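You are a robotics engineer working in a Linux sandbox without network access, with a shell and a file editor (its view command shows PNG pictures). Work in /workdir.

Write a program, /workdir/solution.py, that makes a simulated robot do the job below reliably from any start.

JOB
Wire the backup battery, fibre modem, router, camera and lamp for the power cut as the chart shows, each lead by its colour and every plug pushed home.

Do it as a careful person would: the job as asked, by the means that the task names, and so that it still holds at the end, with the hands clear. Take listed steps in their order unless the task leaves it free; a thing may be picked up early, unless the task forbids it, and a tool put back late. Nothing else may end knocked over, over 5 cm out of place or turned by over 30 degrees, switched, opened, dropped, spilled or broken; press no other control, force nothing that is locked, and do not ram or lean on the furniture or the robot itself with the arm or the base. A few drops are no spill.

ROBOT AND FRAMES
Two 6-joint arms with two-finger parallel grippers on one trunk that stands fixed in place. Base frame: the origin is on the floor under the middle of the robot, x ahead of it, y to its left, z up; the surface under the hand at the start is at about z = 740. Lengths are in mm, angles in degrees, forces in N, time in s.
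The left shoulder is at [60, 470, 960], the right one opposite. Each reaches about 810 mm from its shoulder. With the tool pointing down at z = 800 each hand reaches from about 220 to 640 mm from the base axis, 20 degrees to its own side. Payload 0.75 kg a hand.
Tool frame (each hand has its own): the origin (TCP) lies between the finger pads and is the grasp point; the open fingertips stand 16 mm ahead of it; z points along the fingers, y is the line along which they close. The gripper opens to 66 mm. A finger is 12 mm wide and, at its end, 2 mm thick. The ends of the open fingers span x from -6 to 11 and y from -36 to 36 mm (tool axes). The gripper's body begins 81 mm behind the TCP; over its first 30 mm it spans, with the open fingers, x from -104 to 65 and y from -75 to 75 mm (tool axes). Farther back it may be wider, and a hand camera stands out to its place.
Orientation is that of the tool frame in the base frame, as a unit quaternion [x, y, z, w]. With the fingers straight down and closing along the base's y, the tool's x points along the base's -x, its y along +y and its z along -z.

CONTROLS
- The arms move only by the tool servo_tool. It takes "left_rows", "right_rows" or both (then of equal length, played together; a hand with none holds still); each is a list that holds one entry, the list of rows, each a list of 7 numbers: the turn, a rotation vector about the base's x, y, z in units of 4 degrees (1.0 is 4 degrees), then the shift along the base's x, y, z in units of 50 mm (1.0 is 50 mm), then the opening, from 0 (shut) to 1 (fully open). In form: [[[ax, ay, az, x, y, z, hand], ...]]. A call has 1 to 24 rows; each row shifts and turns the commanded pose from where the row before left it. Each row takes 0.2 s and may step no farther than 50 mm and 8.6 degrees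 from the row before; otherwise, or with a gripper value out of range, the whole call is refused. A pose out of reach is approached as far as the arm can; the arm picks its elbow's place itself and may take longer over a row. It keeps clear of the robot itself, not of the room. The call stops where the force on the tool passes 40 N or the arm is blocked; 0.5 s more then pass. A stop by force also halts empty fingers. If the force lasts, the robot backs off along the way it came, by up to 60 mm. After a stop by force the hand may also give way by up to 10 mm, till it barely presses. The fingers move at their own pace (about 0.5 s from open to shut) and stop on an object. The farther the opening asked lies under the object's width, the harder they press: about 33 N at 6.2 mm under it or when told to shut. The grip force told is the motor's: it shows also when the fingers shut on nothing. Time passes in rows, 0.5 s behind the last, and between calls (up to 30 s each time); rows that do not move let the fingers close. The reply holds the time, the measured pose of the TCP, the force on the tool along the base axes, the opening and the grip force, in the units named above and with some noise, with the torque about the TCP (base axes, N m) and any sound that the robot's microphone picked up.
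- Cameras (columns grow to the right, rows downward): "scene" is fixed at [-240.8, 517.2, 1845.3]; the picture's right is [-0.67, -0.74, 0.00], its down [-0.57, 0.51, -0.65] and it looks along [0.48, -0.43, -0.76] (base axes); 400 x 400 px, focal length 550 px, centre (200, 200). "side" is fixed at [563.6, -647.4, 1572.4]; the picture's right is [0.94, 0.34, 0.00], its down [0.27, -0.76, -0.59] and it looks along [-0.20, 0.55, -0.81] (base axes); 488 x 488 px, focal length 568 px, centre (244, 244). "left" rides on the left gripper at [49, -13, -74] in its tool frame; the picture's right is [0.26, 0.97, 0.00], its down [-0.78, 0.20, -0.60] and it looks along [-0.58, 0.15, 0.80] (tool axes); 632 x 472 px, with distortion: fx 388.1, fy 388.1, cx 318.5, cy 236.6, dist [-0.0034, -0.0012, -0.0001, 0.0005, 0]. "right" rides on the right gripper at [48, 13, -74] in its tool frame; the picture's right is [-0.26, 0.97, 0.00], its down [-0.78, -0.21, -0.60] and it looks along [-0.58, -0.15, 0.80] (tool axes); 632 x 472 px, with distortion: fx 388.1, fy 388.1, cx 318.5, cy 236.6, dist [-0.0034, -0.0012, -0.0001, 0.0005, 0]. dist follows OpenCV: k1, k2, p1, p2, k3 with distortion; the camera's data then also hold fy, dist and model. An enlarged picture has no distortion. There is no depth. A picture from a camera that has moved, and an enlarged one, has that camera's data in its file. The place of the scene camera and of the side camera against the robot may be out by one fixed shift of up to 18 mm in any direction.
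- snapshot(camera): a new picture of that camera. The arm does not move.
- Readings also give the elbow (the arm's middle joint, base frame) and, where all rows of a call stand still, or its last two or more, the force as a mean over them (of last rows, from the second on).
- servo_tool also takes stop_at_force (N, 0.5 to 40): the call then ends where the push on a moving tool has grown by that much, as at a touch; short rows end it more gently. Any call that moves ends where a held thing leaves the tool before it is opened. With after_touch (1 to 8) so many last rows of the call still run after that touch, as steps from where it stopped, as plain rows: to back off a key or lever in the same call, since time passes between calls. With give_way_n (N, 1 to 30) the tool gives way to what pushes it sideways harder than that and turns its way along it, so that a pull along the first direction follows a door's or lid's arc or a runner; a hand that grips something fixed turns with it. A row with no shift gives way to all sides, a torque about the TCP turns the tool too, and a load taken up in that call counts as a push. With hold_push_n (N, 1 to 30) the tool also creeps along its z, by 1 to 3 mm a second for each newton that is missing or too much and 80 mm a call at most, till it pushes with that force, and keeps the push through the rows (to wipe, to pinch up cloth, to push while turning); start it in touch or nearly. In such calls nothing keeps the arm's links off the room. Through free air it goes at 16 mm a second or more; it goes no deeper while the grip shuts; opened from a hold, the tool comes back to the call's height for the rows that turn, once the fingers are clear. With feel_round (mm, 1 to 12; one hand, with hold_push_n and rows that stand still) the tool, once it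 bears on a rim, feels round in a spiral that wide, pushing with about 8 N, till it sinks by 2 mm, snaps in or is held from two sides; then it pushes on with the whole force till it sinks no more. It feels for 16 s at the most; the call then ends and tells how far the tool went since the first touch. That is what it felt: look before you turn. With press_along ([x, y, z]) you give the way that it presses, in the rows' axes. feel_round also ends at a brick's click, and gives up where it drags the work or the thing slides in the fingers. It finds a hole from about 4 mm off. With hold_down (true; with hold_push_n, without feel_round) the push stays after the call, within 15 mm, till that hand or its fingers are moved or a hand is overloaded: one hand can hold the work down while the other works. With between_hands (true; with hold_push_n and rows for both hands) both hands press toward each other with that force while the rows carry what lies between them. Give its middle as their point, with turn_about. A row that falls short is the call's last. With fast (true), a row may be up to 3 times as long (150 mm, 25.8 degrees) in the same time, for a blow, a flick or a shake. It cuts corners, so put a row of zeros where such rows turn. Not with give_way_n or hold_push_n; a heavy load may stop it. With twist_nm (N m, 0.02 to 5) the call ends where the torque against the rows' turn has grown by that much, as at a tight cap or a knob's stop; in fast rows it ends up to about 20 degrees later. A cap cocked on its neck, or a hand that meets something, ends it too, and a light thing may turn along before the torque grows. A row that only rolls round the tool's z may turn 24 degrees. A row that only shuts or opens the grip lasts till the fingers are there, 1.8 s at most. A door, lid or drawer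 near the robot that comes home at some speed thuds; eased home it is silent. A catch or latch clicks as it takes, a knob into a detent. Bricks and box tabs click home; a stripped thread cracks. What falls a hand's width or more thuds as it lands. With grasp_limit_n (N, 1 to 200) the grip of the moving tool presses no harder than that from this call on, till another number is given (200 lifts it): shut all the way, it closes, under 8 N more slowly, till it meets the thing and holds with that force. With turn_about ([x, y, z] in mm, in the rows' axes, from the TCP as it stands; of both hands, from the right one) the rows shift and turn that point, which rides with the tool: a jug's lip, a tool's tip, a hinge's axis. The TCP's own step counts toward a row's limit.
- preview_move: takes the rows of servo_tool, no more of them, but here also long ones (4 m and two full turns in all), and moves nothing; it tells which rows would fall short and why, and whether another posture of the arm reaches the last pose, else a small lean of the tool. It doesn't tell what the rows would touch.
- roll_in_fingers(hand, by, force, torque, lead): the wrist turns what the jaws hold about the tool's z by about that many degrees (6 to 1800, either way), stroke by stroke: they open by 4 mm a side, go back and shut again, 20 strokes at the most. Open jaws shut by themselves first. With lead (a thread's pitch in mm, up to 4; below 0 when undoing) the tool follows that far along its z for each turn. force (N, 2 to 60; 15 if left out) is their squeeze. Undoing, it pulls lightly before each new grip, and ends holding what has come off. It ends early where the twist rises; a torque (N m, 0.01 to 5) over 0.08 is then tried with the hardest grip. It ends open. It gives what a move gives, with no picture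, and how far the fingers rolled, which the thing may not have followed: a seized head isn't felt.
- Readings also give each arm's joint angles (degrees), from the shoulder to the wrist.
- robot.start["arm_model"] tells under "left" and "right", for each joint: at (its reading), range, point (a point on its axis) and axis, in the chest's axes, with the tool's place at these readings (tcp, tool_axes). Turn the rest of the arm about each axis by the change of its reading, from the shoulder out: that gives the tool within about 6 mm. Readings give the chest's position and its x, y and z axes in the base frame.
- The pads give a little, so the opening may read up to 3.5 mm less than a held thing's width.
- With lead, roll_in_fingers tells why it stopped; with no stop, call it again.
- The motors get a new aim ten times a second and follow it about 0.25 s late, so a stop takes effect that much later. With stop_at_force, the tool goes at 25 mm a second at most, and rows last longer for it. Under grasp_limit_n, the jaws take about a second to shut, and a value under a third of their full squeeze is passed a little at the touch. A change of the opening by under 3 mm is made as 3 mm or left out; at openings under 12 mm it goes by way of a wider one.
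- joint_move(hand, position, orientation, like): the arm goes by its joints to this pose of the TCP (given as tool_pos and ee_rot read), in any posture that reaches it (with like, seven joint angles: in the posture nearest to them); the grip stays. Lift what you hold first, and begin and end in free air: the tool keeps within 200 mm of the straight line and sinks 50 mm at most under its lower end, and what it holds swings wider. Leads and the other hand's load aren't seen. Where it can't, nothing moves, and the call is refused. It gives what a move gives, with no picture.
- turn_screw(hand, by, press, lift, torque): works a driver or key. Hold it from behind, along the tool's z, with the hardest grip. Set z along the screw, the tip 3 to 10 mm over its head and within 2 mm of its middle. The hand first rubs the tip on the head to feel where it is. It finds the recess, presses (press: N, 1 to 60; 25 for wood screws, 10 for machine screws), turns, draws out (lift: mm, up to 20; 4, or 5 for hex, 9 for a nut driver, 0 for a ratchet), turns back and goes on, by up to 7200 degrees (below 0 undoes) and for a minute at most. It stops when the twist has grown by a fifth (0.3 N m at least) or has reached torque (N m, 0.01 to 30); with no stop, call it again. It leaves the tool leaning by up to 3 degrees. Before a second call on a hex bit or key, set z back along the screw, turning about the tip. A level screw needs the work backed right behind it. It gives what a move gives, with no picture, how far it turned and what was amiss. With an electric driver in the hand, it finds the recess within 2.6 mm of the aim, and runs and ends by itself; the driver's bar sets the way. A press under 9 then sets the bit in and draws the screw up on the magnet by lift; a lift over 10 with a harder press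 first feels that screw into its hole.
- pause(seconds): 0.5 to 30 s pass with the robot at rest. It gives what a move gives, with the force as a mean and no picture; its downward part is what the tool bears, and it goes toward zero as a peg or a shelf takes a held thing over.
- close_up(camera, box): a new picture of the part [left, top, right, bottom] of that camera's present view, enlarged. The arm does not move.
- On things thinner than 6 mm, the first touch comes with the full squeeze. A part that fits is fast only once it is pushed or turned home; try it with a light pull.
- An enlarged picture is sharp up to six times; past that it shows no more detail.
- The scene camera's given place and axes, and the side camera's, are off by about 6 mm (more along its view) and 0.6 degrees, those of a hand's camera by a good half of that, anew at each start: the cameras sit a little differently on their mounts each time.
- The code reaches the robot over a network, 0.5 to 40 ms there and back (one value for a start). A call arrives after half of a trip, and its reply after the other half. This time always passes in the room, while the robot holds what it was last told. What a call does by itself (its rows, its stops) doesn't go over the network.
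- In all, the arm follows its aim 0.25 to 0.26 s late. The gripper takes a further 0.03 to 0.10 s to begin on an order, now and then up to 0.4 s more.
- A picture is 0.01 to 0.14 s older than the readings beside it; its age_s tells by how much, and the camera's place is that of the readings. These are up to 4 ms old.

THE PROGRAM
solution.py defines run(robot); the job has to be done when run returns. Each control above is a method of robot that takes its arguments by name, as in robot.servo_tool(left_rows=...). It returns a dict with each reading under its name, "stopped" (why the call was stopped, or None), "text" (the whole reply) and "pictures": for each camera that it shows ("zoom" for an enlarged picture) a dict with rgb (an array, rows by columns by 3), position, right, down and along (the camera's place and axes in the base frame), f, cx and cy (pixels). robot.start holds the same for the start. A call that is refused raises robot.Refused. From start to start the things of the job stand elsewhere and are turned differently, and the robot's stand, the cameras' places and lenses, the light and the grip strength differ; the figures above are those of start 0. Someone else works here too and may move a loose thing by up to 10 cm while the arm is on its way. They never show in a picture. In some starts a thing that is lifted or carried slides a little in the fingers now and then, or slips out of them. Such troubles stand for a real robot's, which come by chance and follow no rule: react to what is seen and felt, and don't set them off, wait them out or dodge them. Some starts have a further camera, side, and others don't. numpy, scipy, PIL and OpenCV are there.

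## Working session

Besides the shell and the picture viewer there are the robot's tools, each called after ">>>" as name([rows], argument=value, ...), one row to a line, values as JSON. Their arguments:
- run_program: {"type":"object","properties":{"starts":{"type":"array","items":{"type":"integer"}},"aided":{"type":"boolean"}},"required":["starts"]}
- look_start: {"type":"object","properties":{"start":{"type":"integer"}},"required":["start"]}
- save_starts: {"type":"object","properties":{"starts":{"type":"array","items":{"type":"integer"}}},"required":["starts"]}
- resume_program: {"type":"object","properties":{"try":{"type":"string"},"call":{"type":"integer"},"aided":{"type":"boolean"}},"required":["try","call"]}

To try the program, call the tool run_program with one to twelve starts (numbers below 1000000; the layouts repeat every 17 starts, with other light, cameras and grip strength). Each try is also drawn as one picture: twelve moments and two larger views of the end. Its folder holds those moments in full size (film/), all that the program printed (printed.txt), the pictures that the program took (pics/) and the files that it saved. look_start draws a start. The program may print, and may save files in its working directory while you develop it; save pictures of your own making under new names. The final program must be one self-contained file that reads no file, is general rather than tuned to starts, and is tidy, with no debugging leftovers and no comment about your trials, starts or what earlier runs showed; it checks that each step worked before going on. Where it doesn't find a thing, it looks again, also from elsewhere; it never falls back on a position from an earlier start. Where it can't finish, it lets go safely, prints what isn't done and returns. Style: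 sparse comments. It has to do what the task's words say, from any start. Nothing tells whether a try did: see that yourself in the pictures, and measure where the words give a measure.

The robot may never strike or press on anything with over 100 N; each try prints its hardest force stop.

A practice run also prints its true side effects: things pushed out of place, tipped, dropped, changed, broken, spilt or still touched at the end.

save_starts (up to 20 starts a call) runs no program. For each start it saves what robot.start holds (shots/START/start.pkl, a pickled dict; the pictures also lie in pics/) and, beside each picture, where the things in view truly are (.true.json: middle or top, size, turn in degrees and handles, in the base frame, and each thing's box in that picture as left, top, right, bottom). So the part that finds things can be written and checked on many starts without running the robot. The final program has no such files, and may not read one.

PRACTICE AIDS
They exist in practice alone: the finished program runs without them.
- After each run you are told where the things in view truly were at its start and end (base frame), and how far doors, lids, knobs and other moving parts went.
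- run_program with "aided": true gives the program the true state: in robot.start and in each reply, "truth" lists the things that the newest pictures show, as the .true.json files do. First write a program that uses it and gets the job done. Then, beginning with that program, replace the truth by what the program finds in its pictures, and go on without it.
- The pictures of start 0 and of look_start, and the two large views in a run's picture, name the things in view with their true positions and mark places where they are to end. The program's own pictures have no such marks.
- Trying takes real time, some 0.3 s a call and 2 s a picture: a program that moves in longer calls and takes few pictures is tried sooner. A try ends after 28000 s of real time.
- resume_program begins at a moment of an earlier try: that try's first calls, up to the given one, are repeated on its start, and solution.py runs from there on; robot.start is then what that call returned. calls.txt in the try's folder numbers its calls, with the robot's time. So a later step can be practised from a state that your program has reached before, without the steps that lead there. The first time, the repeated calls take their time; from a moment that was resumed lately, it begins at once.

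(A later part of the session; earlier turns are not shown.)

>>> run_program(starts=[78,79,80,81,82,83,84,85,86,87,88,89])

```text
start 78: the program ran to its end; ended at 1592 s after 990 calls; force stops 0; side effects: none; picture: runs/067_start78/film.png
truly, at the start (base frame, mm): yellow lead middle [472.0, 30.0, 743.0]; yellow plug middle [459.0, 215.0, 746.0], turned 4.0 degrees; yellow plug middle [482.0, -154.0, 746.0], turned -176.0 degrees; white lead middle [501.0, -273.0, 743.0]; white plug middle [507.0, -71.0, 745.0], turned -2.0 degrees; white plug middle [493.0, -473.0, 744.0], turned 178.0 degrees; black lead middle [426.0, -143.0, 743.0]; black plug middle [429.0, 61.0, 746.0], turned -2.0 degrees; black plug middle [420.0, -346.0, 746.0], turned 179.0 degrees; green lead middle [401.0, -245.0, 743.0]; green plug middle [390.0, -19.0, 745.0], turned 0.0 degrees; green plug middle [423.0, -469.0, 744.0], turned -172.0 degrees; red lead middle [366.0, -53.0, 743.0]; red plug middle [403.0, 193.0, 746.0], turned -9.0 degrees; red plug middle [326.0, -298.0, 746.0], turned 171.0 degrees; blue lead middle [330.0, -96.0, 743.0]
truly, at the end (base frame, mm): yellow lead middle [436.0, 129.0, 760.0]; yellow plug middle [529.0, 198.0, 780.0], turned -90.0 degrees; yellow plug middle [529.0, 61.0, 780.0], turned -90.0 degrees; white lead middle [439.0, -271.0, 759.0]; white plug middle [527.0, -208.0, 780.0], turned -89.0 degrees; white plug middle [527.0, -382.0, 779.0], turned -94.0 degrees; black lead middle [429.0, -75.0, 761.0]; black plug middle [527.0, 15.0, 780.0], turned -90.0 degrees; black plug middle [527.0, -162.0, 780.0], turned -91.0 degrees; green lead middle [422.0, -365.0, 759.0]; green plug middle [527.0, -254.0,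 780.0], turned -90.0 degrees; green plug middle [527.0, -478.0, 780.0], turned -91.0 degrees; red lead middle [415.0, 15.0, 757.0]; red plug middle [528.0, -116.0, 780.0], turned -90.0 degrees; red plug middle [527.0, 152.0, 780.0], turned -90.0 degrees; blue lead middle [409.0, -182.0, 758.0]

start 79: the program ran to its end; ended at 4040 s after 2400 calls; force stops 3, the hardest at 40 N; side effects: none; picture: runs/067_start79/film.png
truly, at the start (base frame, mm): yellow lead middle [390.0, -30.0, 744.0]; yellow plug middle [392.0, 154.0, 746.0], turned -5.0 degrees; yellow plug middle [425.0, -210.0, 747.0], turned -160.0 degrees; white lead middle [403.0, -324.0, 743.0]; white plug middle [407.0, -122.0, 745.0], turned 1.0 degrees; white plug middle [396.0, -523.0, 744.0], turned 179.0 degrees; black lead middle [309.0, -91.0, 746.0]; black plug middle [345.0, 105.0, 746.0], turned -19.0 degrees; black plug middle [329.0, -291.0, 746.0], turned -168.0 degrees; green lead middle [305.0, -269.0, 743.0]; green plug middle [349.0, -47.0, 745.0], turned -14.0 degrees; green plug middle [267.0, -490.0, 744.0], turned 173.0 degrees; red lead middle [306.0, -36.0, 743.0]; red plug middle [261.0, 209.0, 746.0], turned 11.0 degrees; red plug middle [362.0, -278.0, 746.0], turned -169.0 degrees; blue lead middle [293.0, -126.0, 744.0]
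truly, at the end (base frame, mm): yellow lead middle [336.0, 129.0, 761.0]; yellow plug middle [429.0, 61.0, 780.0], turned -89.0 degrees; yellow plug middle [429.0, 198.0, 780.0], turned -90.0 degrees; white lead middle [304.0, -213.0, 758.0]; white plug middle [427.0, -207.0, 780.0], turned -94.0 degrees; white plug middle [365.0, -266.0, 747.0], turned 111.0 degrees; black lead middle [328.0, -73.0, 762.0]; black plug middle [427.0, -162.0, 780.0], turned -90.0 degrees; black plug middle [427.0, 15.0, 780.0], turned -91.0 degrees; green lead middle [323.0, -373.0, 757.0]; green plug middle [427.0, -254.0, 779.0], turned -89.0 degrees; green plug middle [427.0, -478.0, 779.0], turned -90.0 degrees; red lead middle [316.0, 7.0, 758.0]; red plug middle [428.0, -116.0, 780.0], turned -91.0 degrees; red plug middle [428.0, 152.0, 780.0], turned -89.0 degrees; blue lead middle [309.0, -181.0, 757.0]

start 80: the program ran to its end; ended at 1854 s after 1161 calls; force stops 1, the hardest at 40 N; side effects: none; picture: runs/067_start80/film.png
truly, at the start (base frame, mm): yellow lead middle [490.0, 189.0, 743.0]; yellow plug middle [474.0, 373.0, 746.0], turned 5.0 degrees; yellow plug middle [504.0, 4.0, 746.0], turned -175.0 degrees; white lead middle [473.0, -22.0, 743.0]; white plug middle [445.0, 178.0, 745.0], turned 9.0 degrees; white plug middle [498.0, -220.0, 744.0], turned -172.0 degrees; black lead middle [439.0, 67.0, 747.0]; black plug middle [495.0, 262.0, 746.0], turned -15.0 degrees; black plug middle [382.0, -127.0, 746.0], turned 169.0 degrees; green lead middle [461.0, -105.0, 743.0]; green plug middle [443.0, 120.0, 745.0], turned 10.0 degrees; green plug middle [471.0, -329.0, 744.0], turned -176.0 degrees; red lead middle [436.0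, 95.0, 745.0]; red plug middle [382.0, 337.0, 746.0], turned 11.0 degrees; red plug middle [475.0, -149.0, 746.0], turned 176.0 degrees; blue lead middle [302.0, -75.0, 743.0]
truly, at the end (base frame, mm): yellow lead middle [435.0, 277.0, 762.0]; yellow plug middle [529.0, 211.0, 780.0], turned -89.0 degrees; yellow plug middle [529.0, 348.0, 780.0], turned -89.0 degrees; white lead middle [430.0, -146.0, 760.0]; white plug middle [527.0, -58.0, 780.0], turned -90.0 degrees; white plug middle [526.0, -233.0, 780.0], turned -90.0 degrees; black lead middle [428.0, 77.0, 765.0]; black plug middle [528.0, 165.0, 780.0], turned 91.0 degrees; black plug middle [527.0, -12.0, 780.0], turned 90.0 degrees; green lead middle [422.0, -216.0, 759.0]; green plug middle [527.0, -104.0, 780.0], turned -90.0 degrees; green plug middle [526.0, -328.0, 780.0], turned -91.0 degrees; red lead middle [415.0, 167.0, 758.0]; red plug middle [527.0, 34.0, 780.0], turned -90.0 degrees; red plug middle [528.0, 302.0, 780.0], turned -89.0 degrees; blue lead middle [410.0, -36.0, 759.0]

start 81: the program ran to its end; ended at 1836 s after 1126 calls; force stops 0; side effects: none; picture: runs/067_start81/film.png
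truly, at the start (base frame, mm): yellow lead middle [444.0, -15.0, 743.0]; yellow plug middle [452.0, 169.0, 746.0], turned -5.0 degrees; yellow plug middle [456.0, -199.0, 746.0], turned -171.0 degrees; white lead middle [441.0, -231.0, 743.0]; white plug middle [467.0, -31.0, 745.0], turned -10.0 degrees; white plug middle [423.0, -430.0, 744.0], turned 177.0 degrees; black lead middle [396.0, -130.0, 743.0]; black plug middle [340.0, 65.0, 746.0], turned 16.0 degrees; black plug middle [449.0, -327.0, 746.0], turned -165.0 degrees; green lead middle [330.0, -331.0, 743.0]; green plug middle [338.0, -105.0, 745.0], turned -2.0 degrees; green plug middle [321.0, -555.0, 744.0], turned -178.0 degrees; red lead middle [264.0, -85.0, 743.0]; red plug middle [238.0, 163.0, 746.0], turned 4.0 degrees; red plug middle [291.0, -332.0, 746.0], turned -174.0 degrees; blue lead middle [295.0, -199.0, 743.0]
truly, at the end (base frame, mm): yellow lead middle [385.0, 129.0, 761.0]; yellow plug middle [479.0, 61.0, 780.0], turned -90.0 degrees; yellow plug middle [479.0, 198.0, 780.0], turned -90.0 degrees; white lead middle [379.0, -295.0, 759.0]; white plug middle [476.0, -208.0, 779.0], turned -91.0 degrees; white plug middle [476.0, -383.0, 779.0], turned -90.0 degrees; black lead middle [378.0, -76.0, 761.0]; black plug middle [476.0, -162.0, 780.0], turned -90.0 degrees; black plug middle [477.0, 15.0, 780.0], turned -90.0 degrees; green lead middle [372.0, -359.0, 758.0]; green plug middle [477.0, -254.0, 780.0], turned -90.0 degrees; green plug middle [476.0, -477.0, 780.0], turned -92.0 degrees; red lead middle [364.0, 15.0, 760.0]; red plug middle [476.0, 152.0, 780.0], turned -89.0 degrees; red plug middle [477.0, -116.0, 780.0], turned -90.0 degrees; blue lead middle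 [359.0, -186.0, 759.0]

start 82: the program ran to its end; ended at 1850 s after 1157 calls; force stops 0; side effects: none; picture: runs/067_start82/film.png
truly, at the start (base frame, mm): yellow lead middle [433.0, 83.0, 743.0]; yellow plug middle [439.0, 268.0, 746.0], turned -2.0 degrees; yellow plug middle [424.0, -102.0, 746.0], turned 178.0 degrees; white lead middle [422.0, -236.0, 743.0]; white plug middle [385.0, -37.0, 745.0], turned 14.0 degrees; white plug middle [453.0, -433.0, 744.0], turned -171.0 degrees; black lead middle [321.0, 35.0, 744.0]; black plug middle [336.0, 238.0, 746.0], turned -4.0 degrees; black plug middle [305.0, -167.0, 746.0], turned 177.0 degrees; green lead middle [396.0, -48.0, 743.0]; green plug middle [450.0, 172.0, 745.0], turned -13.0 degrees; green plug middle [337.0, -264.0, 744.0], turned 165.0 degrees; red lead middle [323.0, 80.0, 743.0]; red plug middle [303.0, 328.0, 746.0], turned 4.0 degrees; red plug middle [341.0, -168.0, 746.0], turned -176.0 degrees; blue lead middle [269.0, -196.0, 743.0]
truly, at the end (base frame, mm): yellow lead middle [386.0, 225.0, 763.0]; yellow plug middle [479.0, 161.0, 780.0], turned -89.0 degrees; yellow plug middle [479.0, 298.0, 780.0], turned -90.0 degrees; white lead middle [380.0, -196.0, 759.0]; white plug middle [477.0, -108.0, 780.0], turned -90.0 degrees; white plug middle [477.0, -283.0, 779.0], turned -90.0 degrees; black lead middle [378.0, 26.0, 761.0]; black plug middle [478.0, -62.0, 780.0], turned -90.0 degrees; black plug middle [477.0, 115.0, 780.0], turned -90.0 degrees; green lead middle [372.0, -266.0, 758.0]; green plug middle [477.0, -154.0, 780.0], turned -90.0 degrees; green plug middle [477.0, -378.0, 780.0], turned -90.0 degrees; red lead middle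 [364.0, 110.0, 759.0]; red plug middle [477.0, 252.0, 780.0], turned 90.0 degrees; red plug middle [477.0, -16.0, 779.0], turned -90.0 degrees; blue lead middle [360.0, -85.0, 759.0]

start 83: the program ran to its end; ended at 1866 s after 1138 calls; force stops 1, the hardest at 40 N; side effects: none; picture: runs/067_start83/film.png
truly, at the start (base frame, mm): yellow lead middle [399.0, 75.0, 743.0]; yellow plug middle [377.0, 259.0, 746.0], turned 5.0 degrees; yellow plug middle [435.0, -106.0, 746.0], turned -164.0 degrees; white lead middle [445.0, -214.0, 743.0]; white plug middle [448.0, -12.0, 745.0], turned -1.0 degrees; white plug middle [440.0, -414.0, 744.0], turned 179.0 degrees; black lead middle [359.0, 9.0, 744.0]; black plug middle [338.0, 211.0, 746.0], turned 2.0 degrees; black plug middle [367.0, -193.0, 746.0], turned 175.0 degrees; green lead middle [345.0, -96.0, 744.0]; green plug middle [325.0, 129.0, 745.0], turned 5.0 degrees; green plug middle [367.0, -319.0, 744.0], turned -173.0 degrees; red lead middle [340.0, -85.0, 743.0]; red plug middle [375.0, 159.0, 746.0], turned 0.0 degrees; red plug middle [300.0, -329.0, 746.0], turned -180.0 degrees; blue lead middle [237.0, -146.0, 743.0]
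truly, at the end (base frame, mm): yellow lead middle [386.0, 178.0, 761.0]; yellow plug middle [479.0, 248.0, 780.0], turned -90.0 degrees; yellow plug middle [479.0, 111.0, 780.0], turned -90.0 degrees; white lead middle [379.0, -233.0, 766.0]; white plug middle [477.0, -158.0, 780.0], turned -90.0 degrees; white plug middle [476.0, -331.0, 780.0], turned -99.0 degrees; black lead middle [378.0, -21.0, 763.0]; black plug middle [477.0, -112.0, 780.0], turned -90.0 degrees; black plug middle [478.0, 65.0, 780.0], turned -90.0 degrees; green lead middle [372.0, -316.0, 761.0]; green plug middle [477.0, -204.0, 780.0], turned 90.0 degrees; green plug middle [477.0, -428.0, 780.0], turned 90.0 degrees; red lead middle [365.0, 64.0, 756.0]; red plug middle [478.0, -66.0, 780.0], turned -90.0 degrees; red plug middle [477.0, 202.0, 779.0], turned -90.0 degrees; blue lead middle [358.0, -135.0, 759.0]

start 84: the program ran to its end; ended at 1738 s after 1103 calls; force stops 0; side effects: none; picture: runs/067_start84/film.png
truly, at the start (base frame, mm): yellow lead middle [495.0, 21.0, 743.0]; yellow plug middle [487.0, 206.0, 746.0], turned 1.0 degrees; yellow plug middle [503.0, -164.0, 746.0], turned -177.0 degrees; white lead middle [465.0, -277.0, 744.0]; white plug middle [518.0, -83.0, 746.0], turned -23.0 degrees; white plug middle [426.0, -473.0, 744.0], turned 170.0 degrees; black lead middle [478.0, -93.0, 745.0]; black plug middle [532.0, 102.0, 746.0], turned -9.0 degrees; black plug middle [417.0, -286.0, 746.0], turned 169.0 degrees; green lead middle [367.0, -266.0, 743.0]; green plug middle [379.0, -40.0, 745.0], turned -3.0 degrees; green plug middle [352.0, -490.0, 744.0], turned 177.0 degrees; red lead middle [460.0, -84.0, 743.0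]; red plug middle [457.0, 164.0, 746.0], turned 0.0 degrees; red plug middle [465.0, -332.0, 746.0], turned -172.0 degrees; blue lead middle [346.0, -124.0, 743.0]
truly, at the end (base frame, mm): yellow lead middle [436.0, 179.0, 761.0]; yellow plug middle [529.0, 111.0, 780.0], turned -89.0 degrees; yellow plug middle [529.0, 248.0, 780.0], turned -90.0 degrees; white lead middle [431.0, -242.0, 758.0]; white plug middle [526.0, -158.0, 780.0], turned -90.0 degrees; white plug middle [527.0, -333.0, 779.0], turned -90.0 degrees; black lead middle [432.0, -23.0, 759.0]; black plug middle [528.0, 65.0, 780.0], turned -91.0 degrees; black plug middle [527.0, -112.0, 780.0], turned -89.0 degrees; green lead middle [424.0, -308.0, 758.0]; green plug middle [526.0, -204.0, 780.0], turned -90.0 degrees; green plug middle [526.0, -428.0, 780.0], turned -90.0 degrees; red lead middle [432.0, 34.0, 763.0]; red plug middle [527.0, -67.0, 780.0], turned -88.0 degrees; red plug middle [528.0, 201.0, 780.0], turned -88.0 degrees; blue lead middle [410.0, -133.0, 758.0]

start 85: the program ran to its end; ended at 1704 s after 1113 calls; force stops 0; side effects: none; picture: runs/067_start85/film.png
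truly, at the start (base frame, mm): yellow lead middle [422.0, 44.0, 743.0]; yellow plug middle [397.0, 228.0, 746.0], turned 7.0 degrees; yellow plug middle [463.0, -135.0, 746.0], turned -160.0 degrees; white lead middle [426.0, -112.0, 743.0]; white plug middle [401.0, 89.0, 745.0], turned 8.0 degrees; white plug middle [454.0, -309.0, 744.0], turned -171.0 degrees; black lead middle [361.0, -13.0, 743.0]; black plug middle [346.0, 189.0, 746.0], turned 4.0 degrees; black plug middle [372.0, -216.0, 746.0], turned -176.0 degrees; green lead middle [321.0, -222.0, 743.0]; green plug middle [322.0, 4.0, 745.0], turned 0.0 degrees; green plug middle [318.0, -447.0, 744.0], turned 180.0 degrees; red lead middle [286.0, 9.0, 743.0]; red plug middle [280.0, 257.0, 746.0], turned 1.0 degrees; red plug middle [269.0, -238.0, 746.0], turned 169.0 degrees; blue lead middle [299.0, -136.0, 743.0]
truly, at the end (base frame, mm): yellow lead middle [387.0, 227.0, 760.0]; yellow plug middle [479.0, 298.0, 780.0], turned -90.0 degrees; yellow plug middle [479.0, 161.0, 780.0], turned -89.0 degrees; white lead middle [381.0, -191.0, 759.0]; white plug middle [477.0, -108.0, 779.0], turned -92.0 degrees; white plug middle [477.0, -283.0, 779.0], turned -91.0 degrees; black lead middle [378.0, 26.0, 761.0]; black plug middle [477.0, 115.0, 780.0], turned -90.0 degrees; black plug middle [476.0, -62.0, 780.0], turned -90.0 degrees; green lead middle [372.0, -264.0, 761.0]; green plug middle [477.0, -154.0, 780.0], turned 90.0 degrees; green plug middle [477.0, -378.0, 780.0], turned 89.0 degrees; red lead middle [365.0, 116.0, 760.0]; red plug middle [478.0, 252.0, 780.0], turned -90.0 degrees; red plug middle [477.0, -16.0, 780.0], turned -90.0 degrees; blue lead middle [359.0, -84.0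, 758.0]

start 86: the program ran to its end; ended at 1659 s after 1033 calls; force stops 0; side effects: none; picture: runs/067_start86/film.png
truly, at the start (base frame, mm): yellow lead middle [426.0, 21.0, 743.0]; yellow plug middle [397.0, 203.0, 746.0], turned 9.0 degrees; yellow plug middle [454.0, -162.0, 746.0], turned -171.0 degrees; white lead middle [375.0, -182.0, 743.0]; white plug middle [379.0, 20.0, 745.0], turned -1.0 degrees; white plug middle [370.0, -382.0, 744.0], turned 179.0 degrees; black lead middle [333.0, -37.0, 743.0]; black plug middle [308.0, 165.0, 746.0], turned 7.0 degrees; black plug middle [355.0, -239.0, 746.0], turned -173.0 degrees; green lead middle [325.0, -175.0, 743.0]; green plug middle [341.0, 50.0, 745.0], turned -8.0 degrees; green plug middle [319.0, -399.0, 744.0], turned 179.0 degrees; red lead middle [381.0, 77.0, 743.0]; red plug middle [349.0, 323.0, 746.0], turned 7.0 degrees; red plug middle [411.0, -170.0, 746.0], turned -173.0 degrees; blue lead middle [288.0, 14.0, 743.0]
truly, at the end (base frame, mm): yellow lead middle [386.0, 228.0, 761.0]; yellow plug middle [479.0, 298.0, 780.0], turned -90.0 degrees; yellow plug middle [478.0, 161.0, 780.0], turned -89.0 degrees; white lead middle [380.0, -195.0, 759.0]; white plug middle [477.0, -108.0, 780.0], turned -91.0 degrees; white plug middle [477.0, -283.0, 779.0], turned -89.0 degrees; black lead middle [378.0, 21.0, 762.0]; black plug middle [477.0, 115.0, 781.0], turned -86.0 degrees; black plug middle [477.0, -62.0, 780.0], turned -90.0 degrees; green lead middle [373.0, -258.0, 758.0]; green plug middle [477.0, -154.0, 780.0], turned -89.0 degrees; green plug middle [476.0, -377.0, 780.0], turned -93.0 degrees; red lead middle [378.0, 86.0, 762.0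]; red plug middle [477.0, -17.0, 780.0], turned -87.0 degrees; red plug middle [478.0, 252.0, 780.0], turned 90.0 degrees; blue lead middle [360.0, -85.0, 759.0]

start 87: the program ran to its end; ended at 1913 s after 1241 calls; force stops 0; side effects: none; picture: runs/067_start87/film.png
truly, at the start (base frame, mm): yellow lead middle [436.0, 79.0, 744.0]; yellow plug middle [415.0, 263.0, 746.0], turned 7.0 degrees; yellow plug middle [449.0, -106.0, 748.0], turned -177.0 degrees; white lead middle [459.0, -144.0, 743.0]; white plug middle [457.0, 58.0, 745.0], turned -3.0 degrees; white plug middle [466.0, -344.0, 744.0], turned -177.0 degrees; black lead middle [377.0, 99.0, 743.0]; black plug middle [381.0, 303.0, 746.0], turned -1.0 degrees; black plug middle [375.0, -104.0, 746.0], turned -177.0 degrees; green lead middle [402.0, -127.0, 743.0]; green plug middle [377.0, 98.0, 749.0], turned 7.0 degrees; green plug middle [421.0, -351.0, 744.0], turned -176.0 degrees; red lead middle [324.0, 19.0, 743.0]; red plug middle [286.0, 265.0, 746.0], turned 8.0 degrees; red plug middle [385.0, -220.0, 746.0], turned -154.0 degrees; blue lead middle [369.0, -71.0, 743.0]
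truly, at the end (base frame, mm): yellow lead middle [385.0, 224.0, 768.0]; yellow plug middle [479.0, 161.0, 780.0], turned -91.0 degrees; yellow plug middle [478.0, 297.0, 780.0], turned -87.0 degrees; white lead middle [380.0, -196.0, 760.0]; white plug middle [477.0, -108.0, 780.0], turned -90.0 degrees; white plug middle [477.0, -283.0, 780.0], turned -90.0 degrees; black lead middle [377.0, 26.0, 762.0]; black plug middle [477.0, -62.0, 780.0], turned -86.0 degrees; black plug middle [476.0, 115.0, 780.0], turned 91.0 degrees; green lead middle [372.0, -264.0, 759.0]; green plug middle [477.0, -154.0, 780.0], turned -91.0 degrees; green plug middle [476.0, -377.0, 779.0], turned -92.0 degrees; red lead middle [364.0, 118.0, 760.0]; red plug middle [477.0, -16.0, 780.0], turned -90.0 degrees; red plug middle [478.0, 252.0, 780.0], turned -89.0 degrees; blue lead middle [378.0, -112.0, 760.0]

start 88: the program ran to its end; ended at 1735 s after 1092 calls; force stops 0; side effects: none; picture: runs/067_start88/film.png
truly, at the start (base frame, mm): yellow lead middle [515.0, 51.0, 743.0]; yellow plug middle [509.0, 236.0, 746.0], turned 2.0 degrees; yellow plug middle [518.0, -134.0, 746.0], turned 179.0 degrees; white lead middle [427.0, -144.0, 743.0]; white plug middle [443.0, 58.0, 745.0], turned -5.0 degrees; white plug middle [409.0, -343.0, 744.0], turned 175.0 degrees; black lead middle [493.0, -72.0, 743.0]; black plug middle [503.0, 131.0, 746.0], turned -5.0 degrees; black plug middle [467.0, -273.0, 746.0], turned 168.0 degrees; green lead middle [438.0, -229.0, 743.0]; green plug middle [466.0, -5.0, 745.0], turned -5.0 degrees; green plug middle [389.0, -448.0, 744.0], turned 164.0 degrees; red lead middle [406.0, -10.0, 743.0];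 red plug middle [417.0, 238.0, 746.0], turned -3.0 degrees; red plug middle [394.0, -259.0, 746.0], turned 177.0 degrees; blue lead middle [296.0, -68.0, 743.0]
truly, at the end (base frame, mm): yellow lead middle [434.0, 178.0, 762.0]; yellow plug middle [529.0, 111.0, 780.0], turned -91.0 degrees; yellow plug middle [528.0, 248.0, 780.0], turned -89.0 degrees; white lead middle [429.0, -245.0, 761.0]; white plug middle [527.0, -158.0, 780.0], turned -90.0 degrees; white plug middle [526.0, -333.0, 780.0], turned -90.0 degrees; black lead middle [428.0, -24.0, 760.0]; black plug middle [526.0, -112.0, 780.0], turned -90.0 degrees; black plug middle [527.0, 65.0, 780.0], turned -90.0 degrees; green lead middle [423.0, -315.0, 758.0]; green plug middle [527.0, -204.0, 780.0], turned -90.0 degrees; green plug middle [527.0, -428.0, 780.0], turned -90.0 degrees; red lead middle [414.0, 64.0, 757.0]; red plug middle [527.0, -66.0, 780.0], turned -90.0 degrees; red plug middle [527.0, 202.0, 779.0], turned -92.0 degrees; blue lead middle [409.0, -135.0, 758.0]

start 89: the program ran to its end; ended at 2075 s after 1288 calls; force stops 0; side effects: none; picture: runs/067_start89/film.png
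truly, at the start (base frame, mm): yellow lead middle [402.0, 75.0, 746.0]; yellow plug middle [450.0, 247.0, 746.0], turned -2.0 degrees; yellow plug middle [289.0, -65.0, 748.0], turned 130.0 degrees; white lead middle [431.0, -110.0, 744.0]; white plug middle [458.0, 88.0, 748.0], turned 0.0 degrees; white plug middle [387.0, -304.0, 744.0], turned 172.0 degrees; black lead middle [451.0, -43.0, 745.0]; black plug middle [457.0, 157.0, 746.0], turned 4.0 degrees; black plug middle [413.0, -242.0, 746.0], turned 170.0 degrees; green lead middle [376.0, -143.0, 743.0]; green plug middle [390.0, 83.0, 745.0], turned -4.0 degrees; green plug middle [360.0, -367.0, 744.0], turned 176.0 degrees; red lead middle [304.0, 10.0, 743.0]; red plug middle [317.0, 258.0, 746.0], turned -3.0 degrees; red plug middle [288.0, -239.0, 746.0], turned 177.0 degrees; blue lead middle [315.0, -82.0, 743.0]
truly, at the end (base frame, mm): yellow lead middle [385.0, 226.0, 762.0]; yellow plug middle [479.0, 161.0, 780.0], turned -90.0 degrees; yellow plug middle [479.0, 298.0, 780.0], turned -90.0 degrees; white lead middle [379.0, -196.0, 762.0]; white plug middle [477.0, -108.0, 780.0], turned 90.0 degrees; white plug middle [477.0, -283.0, 780.0], turned 90.0 degrees; black lead middle [379.0, 21.0, 760.0]; black plug middle [478.0, -62.0, 780.0], turned -90.0 degrees; black plug middle [476.0, 115.0, 780.0], turned -90.0 degrees; green lead middle [373.0, -266.0, 759.0]; green plug middle [477.0, -154.0, 780.0], turned -90.0 degrees; green plug middle [477.0, -378.0, 780.0], turned -90.0 degrees; red lead middle [364.0, 113.0, 759.0]; red plug middle [478.0, -16.0, 780.0], turned -90.0 degrees; red plug middle [478.0, 252.0, 780.0], turned -90.0 degrees; blue lead middle [359.0, -86.0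, 758.0]
```

```bash
cd /workdir && timeout 300 python3 sm.py 067 | cut -c1-210
```

```text
== 067_start78 ww'wyybbg~g~ggr~rrBB t2105 calls 990 gaps -1.1..0.8
   142 BAC whi c24 r 12,10,-15;6 RELAY i87 p100 g16.6
== 067_start79 y~yyw~ww^ww'wwr~rr^r~rrb~bbg~gg'gB~BBw^ww^ww'w'w^ww'w^ww' t5291 calls 2401 gaps -1.6..0.6
   313 BAC whi c2 r 12,25,0;6 i79 p91 g15.8 h100 s1.2 s1.4 s0.2* F12 x10.1 !! 384 there is no room to take the white plug
    !! 403 there is no room to take the white plug
    !! 422 there is no room to take the white plug
    !! 441 there is no room to take the white plug
   463 BAC whi c20 r 12,25,0;6 UNPLUG i88 p88 g16.0 heard: pop pull-19 sh0.0 sh0.0 sh0.0 None:BACKUPUSBANone
   522 BAC whi c5 r 12,25,0;3 i76 ROLL 22 None
   524 BAC whi c19 r 30,10,0,0.3,0,6 RELAY i100 ROLL -33 0 p100 g5.1
   561 BAC whi c5 r 12,25,0;3 i79 ROLL 25 None
   563 BAC whi c5 r 12,25,0;3 i99 ROLL -27 None p87 g15.8 h100 s0.6* F12 x9.3 !! 619 there is no room to take the white plug
    !! 637 there is no room to take the white plug
    !! 655 there is no room to take the white plug
   775 FIB red c106 l 12,25,0;6 UNPLUG i85 p85 g10.4 heard: pop pull-22 !! 809 the left arm was held up: stopped in row 1 (left hand): th
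    RESYNC sh0.0 sh0.0 sh0.0 None:FIBRE9VNone
   1057 BAC bla c8 r 12,25,0;6 i65 p83 g10.4 h92 s0.5 F44 x12.8 pull-28 h98 s0.9 s0.4* F33 x12.2 RESYNC
   1328 LAM gre c13 r 12,10,0;6 RELAY i89 p89 g11.8
   1422 CAM blu c158 r 12,10,0,4.3,0,6 LAY i81 p92 g12.9 DRAWN
   1582 BAC whi c18 r 12,25,0;6 UNPLUG i79 p79 g16.0 heard: pop pull-19 sh0.0 sh0.0 sh0.0 None:BACKUPUSBANone
   1642 BAC whi c2 r 12,25,0;6 i76 p100 g16.0 h100 s0.4* F12 x8.7 !! 1697 there is no room to take the white plug
    !! 1715 there is no room to take the white plug
    !! 1733 there is no room to take the white plug
    !! 1751 there is no room to take the white plug
   1789 BAC whi c29 r 12,25,0;6 UNPLUG i84 p84 g15.8 heard: pop pull-19 sh0.0 sh0.0 sh0.0 None:BACKUPUSBANone
   1912 CAM whi c48 r 31,30,-40,0.3,0,3 RELAY i84 ROLL -89 45 p89 g0.0 !! 1922 the fingers did not shut on the sides of the white plug
   1942 CAM whi c60 r 31,30,-40,0.3,0,3 RELAY i86 ROLL -89 45 p91 g2.1 !! 1978 no loose plug can be taken
    !! 1997 there is no room to take the white plug
   2012 BAC whi c18 r 12,25,0;6 UNPLUG i90 p90 g16.0 heard: pop pull-22 sh0.0 sh0.0 sh0.0 None:BACKUPUSBANone
   2128 CAM whi c58 r 31,30,-40,0.3,0,3 RELAY i86 ROLL -89 45 p86 g2.1 !! 2164 no loose plug can be taken
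    !! 2181 there is no room to take the white plug
    !! 2196 no loose plug can be taken
   2211 BAC whi c23 r 12,25,0;6 UNPLUG i75 p75 g16.0 heard: pop pull-19 sh0.0 sh0.0 sh0.0 None:BACKUPUSBANone
   2325 CAM whi c58 r 31,30,-40,0.3,0,3 RELAY i85 ROLL -89 45 p90 g1.9 !! 2361 no loose plug can be taken
    !! 2378 there is no room to take the white plug
    !! 2393 no loose plug can be taken
   Traceback (most recent call last):
   File "solution.py", line 1904, in run
   File "solution.py", line 1779, in run
   File "solution.py", line 1752, in wire
   File "solution.py", line 1713, in next_step
   File "solution.py", line 1401, in survey
   File "solution.py", line 1386, in look_from
   File "solution.py", line 1306, in travel
   File "solution.py", line 304, in follow
   File "solution.py", line 276, in send
   File "solution.py", line 1806, in call
== 067_start80 y~yyyw~w~wwg~g~ggr~rrb~bbBB t2517 calls 1161 gaps -0.8..1.3
   134 ROU yel c41 l 9,25,0;3 i82 p90 g13.0 h96 !! 152 the yellow plug has slipped
   508 BAC gre c43 r 30,30,-15,0.3,0,3 LAY i100 p95 g0.0 !! 519 the fingers did not shut on the sides of the green plug
   754 BAC red c5 l 12,30,0;6 i84 p99 g10.4 h100 s0.2* F33 x11.6 RESYNC
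== 067_start81 w~wwy~yyb~bbg~g~gggBB'Brr'r t2418 calls 1126 gaps -0.8..1.1
   719 LAM gre c15 r 12,35,0;6 i86 p100 g12.0 !! 734 the right arm was held up: out of reach
    RESYNC
   880 ROU blu c19 r 30,10,0,0.3,0,3 RELAY i87 p100 g0.0 !! 892 the fingers did not shut on the sides of the blue plug
   1025 FIB red c15 l 12,-10,15;6 RELAY i96 p98 g10.4
== 067_start82 w~wwy~yyg~g~ggr~r~rrb~bbBB'B t2554 calls 1157 gaps -0.9..1.1
   1059 ROU blu c13 l 12,-10,0;6 RELAY i83 p91 g12.9
== 067_start83 w~wwyyr~rrg~g~gggb~bbB~B~BB t2456 calls 1138 gaps -0.7..1.3
   528 LAM gre c80 r 42,30,0,0,0,6 LAY i78 p76 g2.7 DRAWN
   683 LAM gre c18 r 12,30,0;6 i89 p100 g11.9 heard: thud !! 695 the right arm was held up: stopped in row 6 (right hand): 
    RESYNC
   946 ROU blu c15 r 12,30,15;6 LAY i100 !! 956 the right arm was held up: stopped in row 1 (right hand): 
    RESYNC
   1076 CAM blu c12 r 12,25,0;6 i86 p100 g12.7 h100 s0.3* F14 x12.5 YAWCAMERA5V:-10
== 067_start84 bb'by~yyr~rrw~w~wwg~g~ggBB t2396 calls 1103 gaps -1.0..1.5
   140 ROU bla c26 l 42,30,-15,0,0,6 RELAY i71 p59 g2.4
   930 LAM gre c15 r 12,40,0;6 i86 p100 g11.8 h88 s0.4* F14 x6.0 !! 967 the right arm was held up: out of reach
    !! 968 the right arm was held up: out of reach
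    RESYNC
== 067_start85 yyww'wb~bb^bb'bg~g'ggBBrr t2329 calls 1113 gaps -0.9..1.3
   256 CAM whi c12 r 12,30,15;6 RELAY i82 p100 g11.7
   449 ROU bla c36 l 12,25,0;6 UNPLUG i69 p69 g10.3 heard: pop pull-16 sh0.0 sh0.0 sh0.0 None:ROUTER12VNone
   565 ROU bla c21 l 42,10,0,0,0,3 RELAY i68 p84 g2.4
   661 BAC gre c34 r 42,10,0,0,0,6 LAY i89 p100 g2.4 DRAWN
   710 BAC gre c32 r 31,30,-40,0.3,0,3 RELAY i95 ROLL -89 45 p100 g5.0
== 067_start86 yyr~rrw~wwb~bbg~g~g'ggBB t2331 calls 1033 gaps -1.2..1.1
   804 BAC gre c18 r 30,30,0,0.3,0,6 RELAY i85 ROLL 59 0
== 067_start87 w~wwy~yyg~ggB~B'B'B'BB'B'Bb~bbr~rr t2586 calls 1241 gaps -1.3..0.9
   634 CAM blu c14 r 30,10,0,0.3,0,6 RELAY i80 ROLL 51 0 p82 g5.5
   673 CAM blu c13 r 30,10,0,0.3,0,6 RELAY i82 ROLL 52 0 p80 g5.3
   710 CAM blu c14 r 30,10,0,0.3,0,6 RELAY i84 ROLL 51 0 p79 g5.5
   747 CAM blu c12 r 12,25,0;3 i86 ROLL -31 None p100 g12.9 h96 s0.4* F12 x13.2
   801 ROU blu c61 l 31,20,30,0.3,0,6 RELAY i84 ROLL 62 -32
   803 ROU blu c42 l 30,10,0,0.3,0,6 RELAY i83 ROLL 37 0 p100 g5.6 DRAWN
== 067_start88 y~yyb~bbg~ggw~w~wwr~rrBB t2313 calls 1092 gaps -0.8..1.6
   791 FIB red c91 l 42,10,0,0,0,3 LAY i75 p83 g2.3 DRAWN
== 067_start89 b~bby~yyww^w~wwg~ggB~BBr~rr t2745 calls 1288 gaps -1.1..1.1
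   411 CAM whi c3 r 12,25,0;6 i83 p90 g11.8 h91 s0.4* F12 x6.6 !! 466 there is no room to take the white plug
    !! 484 there is no room to take the white plug
    !! 502 there is no room to take the white plug
    !! 520 there is no room to take the white plug
   546 CAM whi c58 r 12,25,0;6 UNPLUG i81 p81 g11.8 heard: pop pull-19 sh0.0 sh0.0 sh0.0 None:CAMERA5VNone
   650 CAM whi c2 r 12,25,0;6 i80 p98 g11.8 h99 s0.4 F12 x-0.5 pull-4 h99 s1.6 s0.7* F14 x6.4
   798 BAC gre c26 r 12,30,0;6 LAY i100 p100 g15.8 DRAWN
```

```bash
cd /workdir && ls runs/067_start79/*.png | head -80 | xargs -n1 basename | tr '\n' ' '; echo; grep -v '^   push\|^   settled\|^   dangle' runs/067_start79/dbg.txt | sed -n '/^CHECKPOINT 3[0-9][0-9]/,/^CHECKPOINT 6[5-9][0-9]/p' | cut -c1-190 | head -120; cat mp.py gp.py
```

```text
chart.png film.png map0089.png map0136.png map0208.png map0264.png map0309.png map0381.png map0400.png map0419.png map0438.png map0463.png map0519.png map0558.png map0616.png map0634.png map0652.png map0670.png map0717.png map0775.png map0833.png map0879.png map0946.png map1005.png map1054.png map1166.png map1223.png map1269.png map1325.png map1363.png map1419.png map1466.png map1523.png map1582.png map1638.png map1694.png map1712.png map1730.png map1748.png map1789.png map1844.png map1909.png map1939.png map1978.png map1993.png map2012.png map2069.png map2125.png map2164.png map2179.png map2196.png map2211.png map2266.png map2322.png map2361.png map2376.png map2393.png 
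CHECKPOINT 309
   lead white 0 [(0.85, 'usb-a', -108.0, 166.0, 90), (0.91, 'usb-c', -114.0, -247.0, -114)]
   fit 313 v1 white usb-a 0.79 [0.43 1.49 1.55 3.02 0.16 1.89] 0
   fit 313 v1 white usb-a 0.79 [1.44 2.49 1.55 3.01 0.23 1.85] 0
   fit 313 v1 white usb-c 0.35 [ 1.38 -0.67  0.22 -0.85 -0.35 -1.83] 0
   fit 313 v1 white usb-c 0.30 [-0.1  -1.03  0.02  6.37 -0.24 -4.46] 90
   fit 313 v1 white usb-c 0.28 [ 0.34 -0.1   0.04 -2.72 -0.13 -1.87] 40
   fit 313 v1 white usb-c 0.34 [ 0.45  0.1   0.07 -0.33 -0.24 -1.19] -40
   fit 313 v1 white usb-c 0.35 [ 2.36  0.33  0.26 -0.91 -0.35 -1.83] 0
   fit 313 v1 white usb-c 0.33 [ 0.92 -0.31  0.07  3.74 -0.25 -5.14] 90
   fit 313 v1 white usb-c 0.28 [ 1.31  0.9   0.07 -3.79 -0.23 -1.9 ] 40
   fit 313 v1 white usb-c 0.31 [ 1.55  1.1   0.11  1.65 -0.16 -1.16] -40
PLAN 313 Socket(device='BACKUP', label='USB A', y=-23, kind='usb-a', colour='white') 2 right (12, 25, 0, 0.7, 0, 6) None
   fit 315 v1 white usb-a 0.91 [-1.41 -0.39  1.06 -1.72 -0.72  0.19] 3
   fit 315 v2 white usb-a 0.54 [ 0.09 -0.52 -0.29 -1.35 -2.96  0.2 ] 3
   at grasp [ 0.33 -0.41 -0.69] [-0.24  0.22 -0.32]
   grip 15.8 17
   plug at [-110.39  168.02    6.83] in hand [-7.92 -0.   19.32]
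   fit 329 v1 white usb-a 1.00 [-0.1  -0.22  0.77  0.87  2.11  0.58] 0
   held 1.0 [-0.11 -0.1   0.35] [0.87 2.11 0.58]
   socket [ 0.   -0.09 -0.07] 15.8
CHECKPOINT 329
  NOTE 361 635.1 None ['heard: snap']
   fit 366 v1 white usb-a 0.80 [ 0.38 -0.03  0.33  0.66 -0.03  0.5 ] 0
   gap -0.38077432784043513 BACKUP USB A 0
CHECKPOINT 381
   lead white 0 [(0.95, 'usb-c', -103.0, -307.0, -114)]
   fit 384 v1 white usb-c 0.46 [ 1.59  0.97 -0.19 -0.69  0.23  2.17] 0
   fit 384 v1 white usb-c 0.87 [-0.03  0.07  0.29  0.76 -0.11 -0.01] 90
TROUBLE 384 there is no room to take the white plug
CHECKPOINT 400
   lead white 1 [(0.7, 'usb-c', -104.0, -307.0, -114)]
   fit 403 v1 white usb-c 0.41 [ 1.79  1.09 -0.18 -0.62  0.22  2.05] 0
   fit 403 v1 white usb-c 0.85 [ 0.14  0.2   0.34  0.83  0.   -0.09] 90
TROUBLE 403 there is no room to take the white plug
CHECKPOINT 419
   lead white 2 [(0.92, 'usb-c', -103.0, -307.0, -114)]
   fit 422 v1 white usb-c 0.45 [ 1.59  1.26 -0.26 -0.55  0.32  2.06] 0
   fit 422 v1 white usb-c 0.87 [-0.05  0.41  0.28  0.79 -0.13  0.  ] 90
TROUBLE 422 there is no room to take the white plug
CHECKPOINT 438
   lead white 3 [(0.86, 'usb-c', -104.0, -308.0, -114)]
   fit 441 v1 white usb-c 0.50 [ 0.45 -1.36 -0.06 -0.51  0.1  -3.39] 0
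   fit 441 v1 white usb-c 0.88 [-1.08  0.52  0.18  0.77 -0.01 -0.03] 90
TROUBLE 441 there is no room to take the white plug
   fit 443 v1 white usb-a 0.80 [ 0.42 -0.    0.29  0.61 -0.26  0.52] 0
   gap -0.4214543571319191 BACKUP USB A 1
   fit 446 v1 yellow network 0.88 [-0.3  -0.33  0.14 -0.23 -0.51  0.18] 0
   gap 0.30039338041764174 ROUTER WAN 0
   fit 448 v1 yellow network 0.88 [-0.05 -0.38  0.01  0.05  0.34 -0.06] 0
   gap 0.048790534896561294 FIBRE LAN 0
CHECKPOINT 463
   lead white 4 [(0.9, 'usb-c', -103.0, -307.0, -114)]
PLAN 463 Socket(device='BACKUP', label='USB A', y=-23, kind='usb-a', colour='white') 20 right (12, 25, 0, 0.7, 0, 6) UNPLUG [-170.   86.    5.] [-130. -340.    5.]
   at grasp [1.   0.33 0.31] [-0.28 -0.03 -0.1 ]
   grip 16.0 17
  NOTE 478 890.1 None ['heard: pop']
   fit 500 v1 white usb-a 0.15 [-3.61  0.05 -0.02  0.    0.02  0.01] 0
   fit 500 v1 white usb-a 0.14 [ 2.37  0.05  0.01  0.01 -0.   -0.05] 0
   fit 500 v1 white usb-a 0.08 [-3.49 -0.18  0.01  0.02 -0.01 -0.63] 0
   fit 500 v1 white usb-a 0.06 [-3.11 -0.01 -0.01 -0.02  0.01  0.24] 0
   share 0.0
   fit 502 v1 white usb-a 0.15 [-5.4  -0.01 -0.03  0.    0.05 -0.03] 0
   fit 502 v1 white usb-a 0.15 [ 0.56 -0.    0.    0.   -0.   -0.03] 0
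   fit 502 v1 white usb-a 0.07 [-4.83  0.14 -0.02  0.01  0.04 -0.07] 0
   fit 502 v1 white usb-a 0.07 [-4.51 -0.   -0.02 -0.01  0.04  0.15] 0
   share 0.018518518518518517
   fit 504 v1 white usb-a 0.14 [-4.81  0.09 -0.04 -0.01  0.08  0.12] 0
   fit 504 v1 white usb-a 0.13 [ 1.18  0.05 -0.   -0.    0.02  0.02] 0
   fit 504 v1 white usb-a 0.07 [-3.99  0.23 -0.07  0.03  0.06 -0.23] 0
   fit 504 v1 white usb-a 0.07 [-4.54 -0.12 -0.02 -0.03  0.03  0.01] 0
   share 0.0
   gap None BACKUP USB A None
CHECKPOINT 519
   lead white 0 [(0.94, 'usb-a', -165.0, 68.0, 66), (0.88, 'usb-c', -134.0, -328.0, -90)]
   fit 522 v1 white usb-a 0.45 [-0.28  0.94  0.35  1.61  0.66  0.8 ] 0
   fit 522 v1 white usb-a 0.30 [-1.03 -0.94  0.01 15.62 -0.16 -3.89] 90
   fit 522 v1 white usb-a 0.73 [ -2.21   1.01   2.38 -18.13  -0.86  -0.67] 40
   fit 522 v1 white usb-a 0.45 [1.06 0.41 0.5  2.79 0.67 0.6 ] 0
   fit 522 v1 white usb-a 0.34 [-0.81 -1.18  0.13 18.   -0.33 -3.49] 90
   fit 522 v1 white usb-a 0.76 [ -1.01   0.48   2.33 -18.22  -0.68  -0.59] 40
   fit 522 v1 white usb-c 0.33 [ 1.45 -2.76  0.3   0.39  0.    0.02] 0
   fit 522 v1 white usb-c 0.25 [ 0.5  -2.72  0.16  7.73 -0.23 -7.14] 90
   fit 522 v1 white usb-c 0.38 [ 0.48 -2.18  0.14 -0.36 -0.5  -0.05] 40
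   fit 522 v1 white usb-c 0.41 [ 0.75 -1.45  0.25  1.21 -0.5  -3.62] -40
   fit 522 v1 white usb-c 0.26 [-1.12  1.88 -0.09  0.13  0.31  6.36] 0
   fit 522 v1 white usb-c 0.16 [ 1.24  0.41  0.11 -0.19  0.01 -0.49] 90
   fit 522 v1 white usb-c 0.27 [ 0.46  1.85  0.01 -0.61 -0.19  4.2 ] 40
   fit 522 v1 white usb-c 0.34 [ 1.32  1.78  0.14  9.91 -0.5   3.55] -40
PLAN 522 Socket(device='BACKUP', label='USB A', y=-23, kind='usb-a', colour='white') 5 right (12, 25, 0, 0.7, 0, 3) None
   ROLL 22 None
   fit 524 v1 white usb-a 0.58 [-0.87 -0.39  0.43 -2.26 -0.28  0.24] 22
   fit 524 v1 white usb-a 0.62 [-0.44 -0.56  1.9  -2.27 -1.53 -1.07] 0
   fit 524 v1 white usb-a 0.14 [-0.56 -0.94 -0.49 -0.82 -0.07 -1.13] 90
   fit 524 v1 white usb-a 0.57 [ -0.65  -0.38  -1.12 -20.12  -0.3    0.11] 40
   fit 524 v1 white usb-a 1.00 [-0.72 -0.4  -0.99  6.51 -1.58  0.23] -40
   fit 524 v2 white usb-a 0.74 [ 0.18 -0.18 -1.44  0.19 -2.64 -0.21] -33
PLAN 524 Socket(device='BACKUP', label='USB A', y=-23, kind='usb-a', colour='white') 19 right (30, 10, 0, 0.3, 0, 6) [-85. 160.   5.]
   ROLL -33 0
   fit 526 v1 white usb-a 1.00 [-0.74  0.    0.72  0.43 -0.69  1.66] -33
   fit 526 v2 white usb-a 0.71 [-0.62  0.05  0.49 -0.66 -1.55  1.41] -33
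   at grasp [-0.83  0.37 -0.96] [ 0.17 -0.2  -0.07]
   grip 5.1 6
   plug at [-166.4    66.33   12.69] in hand [-24.9   -0.    12.13]
CHECKPOINT 558
   lead white 1 [(0.92, 'usb-a', -81.0, 153.0, 48), (0.92, 'usb-c', -92.0, -234.0, -66)]
   fit 561 v1 white usb-a 0.48 [-1.81  0.73  1.05  3.71 -0.59  5.14] 0
   fit 561 v1 white usb-a 0.31 [-3.72 -0.7  -0.44 12.22  0.   -1.35] 90
   fit 561 v1 white usb-a 0.64 [ -3.52   1.15   0.47 -15.68  -0.42   2.52] 40
   fit 561 v1 white usb-a 0.79 [-3.87  1.2   0.98 12.81 -0.9   2.77] -40
   fit 561 v1 white usb-a 0.49 [ 2.25  1.99  1.36  3.03 -0.52  5.18] 0
   fit 561 v1 white usb-a 0.31 [-0.37  0.65 -0.2  11.39 -0.24 -1.26] 90
   fit 561 v1 white usb-a 0.72 [ -0.36   2.33   0.9  -14.5   -0.74   2.48] 40
   fit 561 v1 white usb-c 0.30 [-0.16 -2.04  0.15  0.31 -0.09  2.59] 0
   fit 561 v1 white usb-c 0.33 [-1.51 -2.95 -0.1   4.35  0.19  2.64] 90
   fit 561 v1 white usb-c 0.31 [-1.42 -1.57 -0.16 -0.86 -0.15  2.65] 40
   fit 561 v1 white usb-c 0.42 [-1.06 -0.99 -0.06  8.75 -0.26 -0.78] -40
   fit 561 v1 white usb-c 0.26 [-1.48 -0.48 -0.1   0.31  0.02 -3.37] 0
   fit 561 v1 white usb-c 0.21 [ 2.44 -1.03  0.4   4.17 -0.17 -4.82] 90
   fit 561 v1 white usb-c 0.26 [ 1.35  0.13  0.22 -1.43 -0.13 -1.73] 40
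import sys,glob,cv2,numpy as np
# mp.py cols scale run:i,j,k ... maps by index (negative allowed) or by call (c123)
cols,sc=int(sys.argv[1]),float(sys.argv[2]); ims=[]
for a in sys.argv[3:]:
    run,idx=a.split(':'); fs=sorted(glob.glob(f'runs/{run}/map*.png'))
    for i in idx.split(','):
        f=[f for f in fs if int(f[-8:-4])<=int(i[1:])][-1] if i[0]=='c' else fs[int(i)]
        im=cv2.resize(cv2.imread(f)[:250,40:-40],None,fx=sc,fy=sc,interpolation=cv2.INTER_AREA); cv2.putText(im,run.split('start')[1]+':'+f[-8:-4],(3,im.shape[0]-5),0,.45,(255,255,255)); ims.append(cv2.copyMakeBorder(im,0,2,0,2,0))
while len(ims)%cols: ims.append(ims[0]*0)
cv2.imwrite('v/a.png',np.vstack([np.hstack(ims[i:i+cols]) for i in range(0,len(ims),cols)]))
import sys,pickle,cv2,numpy as np
# gp.py run cols scale calls...   montage of the pictures of these calls (or a range a-b)
run,cols,sc=sys.argv[1],int(sys.argv[2]),float(sys.argv[3])
L=pickle.load(open(f'runs/{run}/log.pkl','rb')); want=set()
for a in sys.argv[4:]:
    lo,hi=(a.split('-')*2)[:2]; want|=set(range(int(lo),int(hi)+1))
ims=[]
for n,name,kw,r in L['record']:
    if n in want and r.get('pictures'):
        for k,p in r['pictures'].items():
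            im=cv2.imdecode(p['png'],1)[::-1,::-1,::-1]; im=(255*(im/255.)**.75).astype('u1')
            im=cv2.resize(im,(int(632*sc),int(472*sc)),interpolation=cv2.INTER_AREA); cv2.putText(im,f'{n} {kw["camera"]}',(4,14),0,.5,(0,255,255)); ims.append(im)
while len(ims)%cols: ims.append(ims[0]*0)
cv2.imwrite('v/a.png',np.vstack([np.hstack(ims[i:i+cols]) for i in range(0,len(ims),cols)]))
```

```bash
cd /workdir && python3 mp.py 2 0.9 067_start79:c309,c381,c519,c558,c616,c1638,c1694,c1909,c1978,c2393 && cp v/a.png v/b.png && python3 gp.py 067_start79 3 .6 384 522 619 1697 1912 1914 1942 1944 1997
```

```text
(no output)
```

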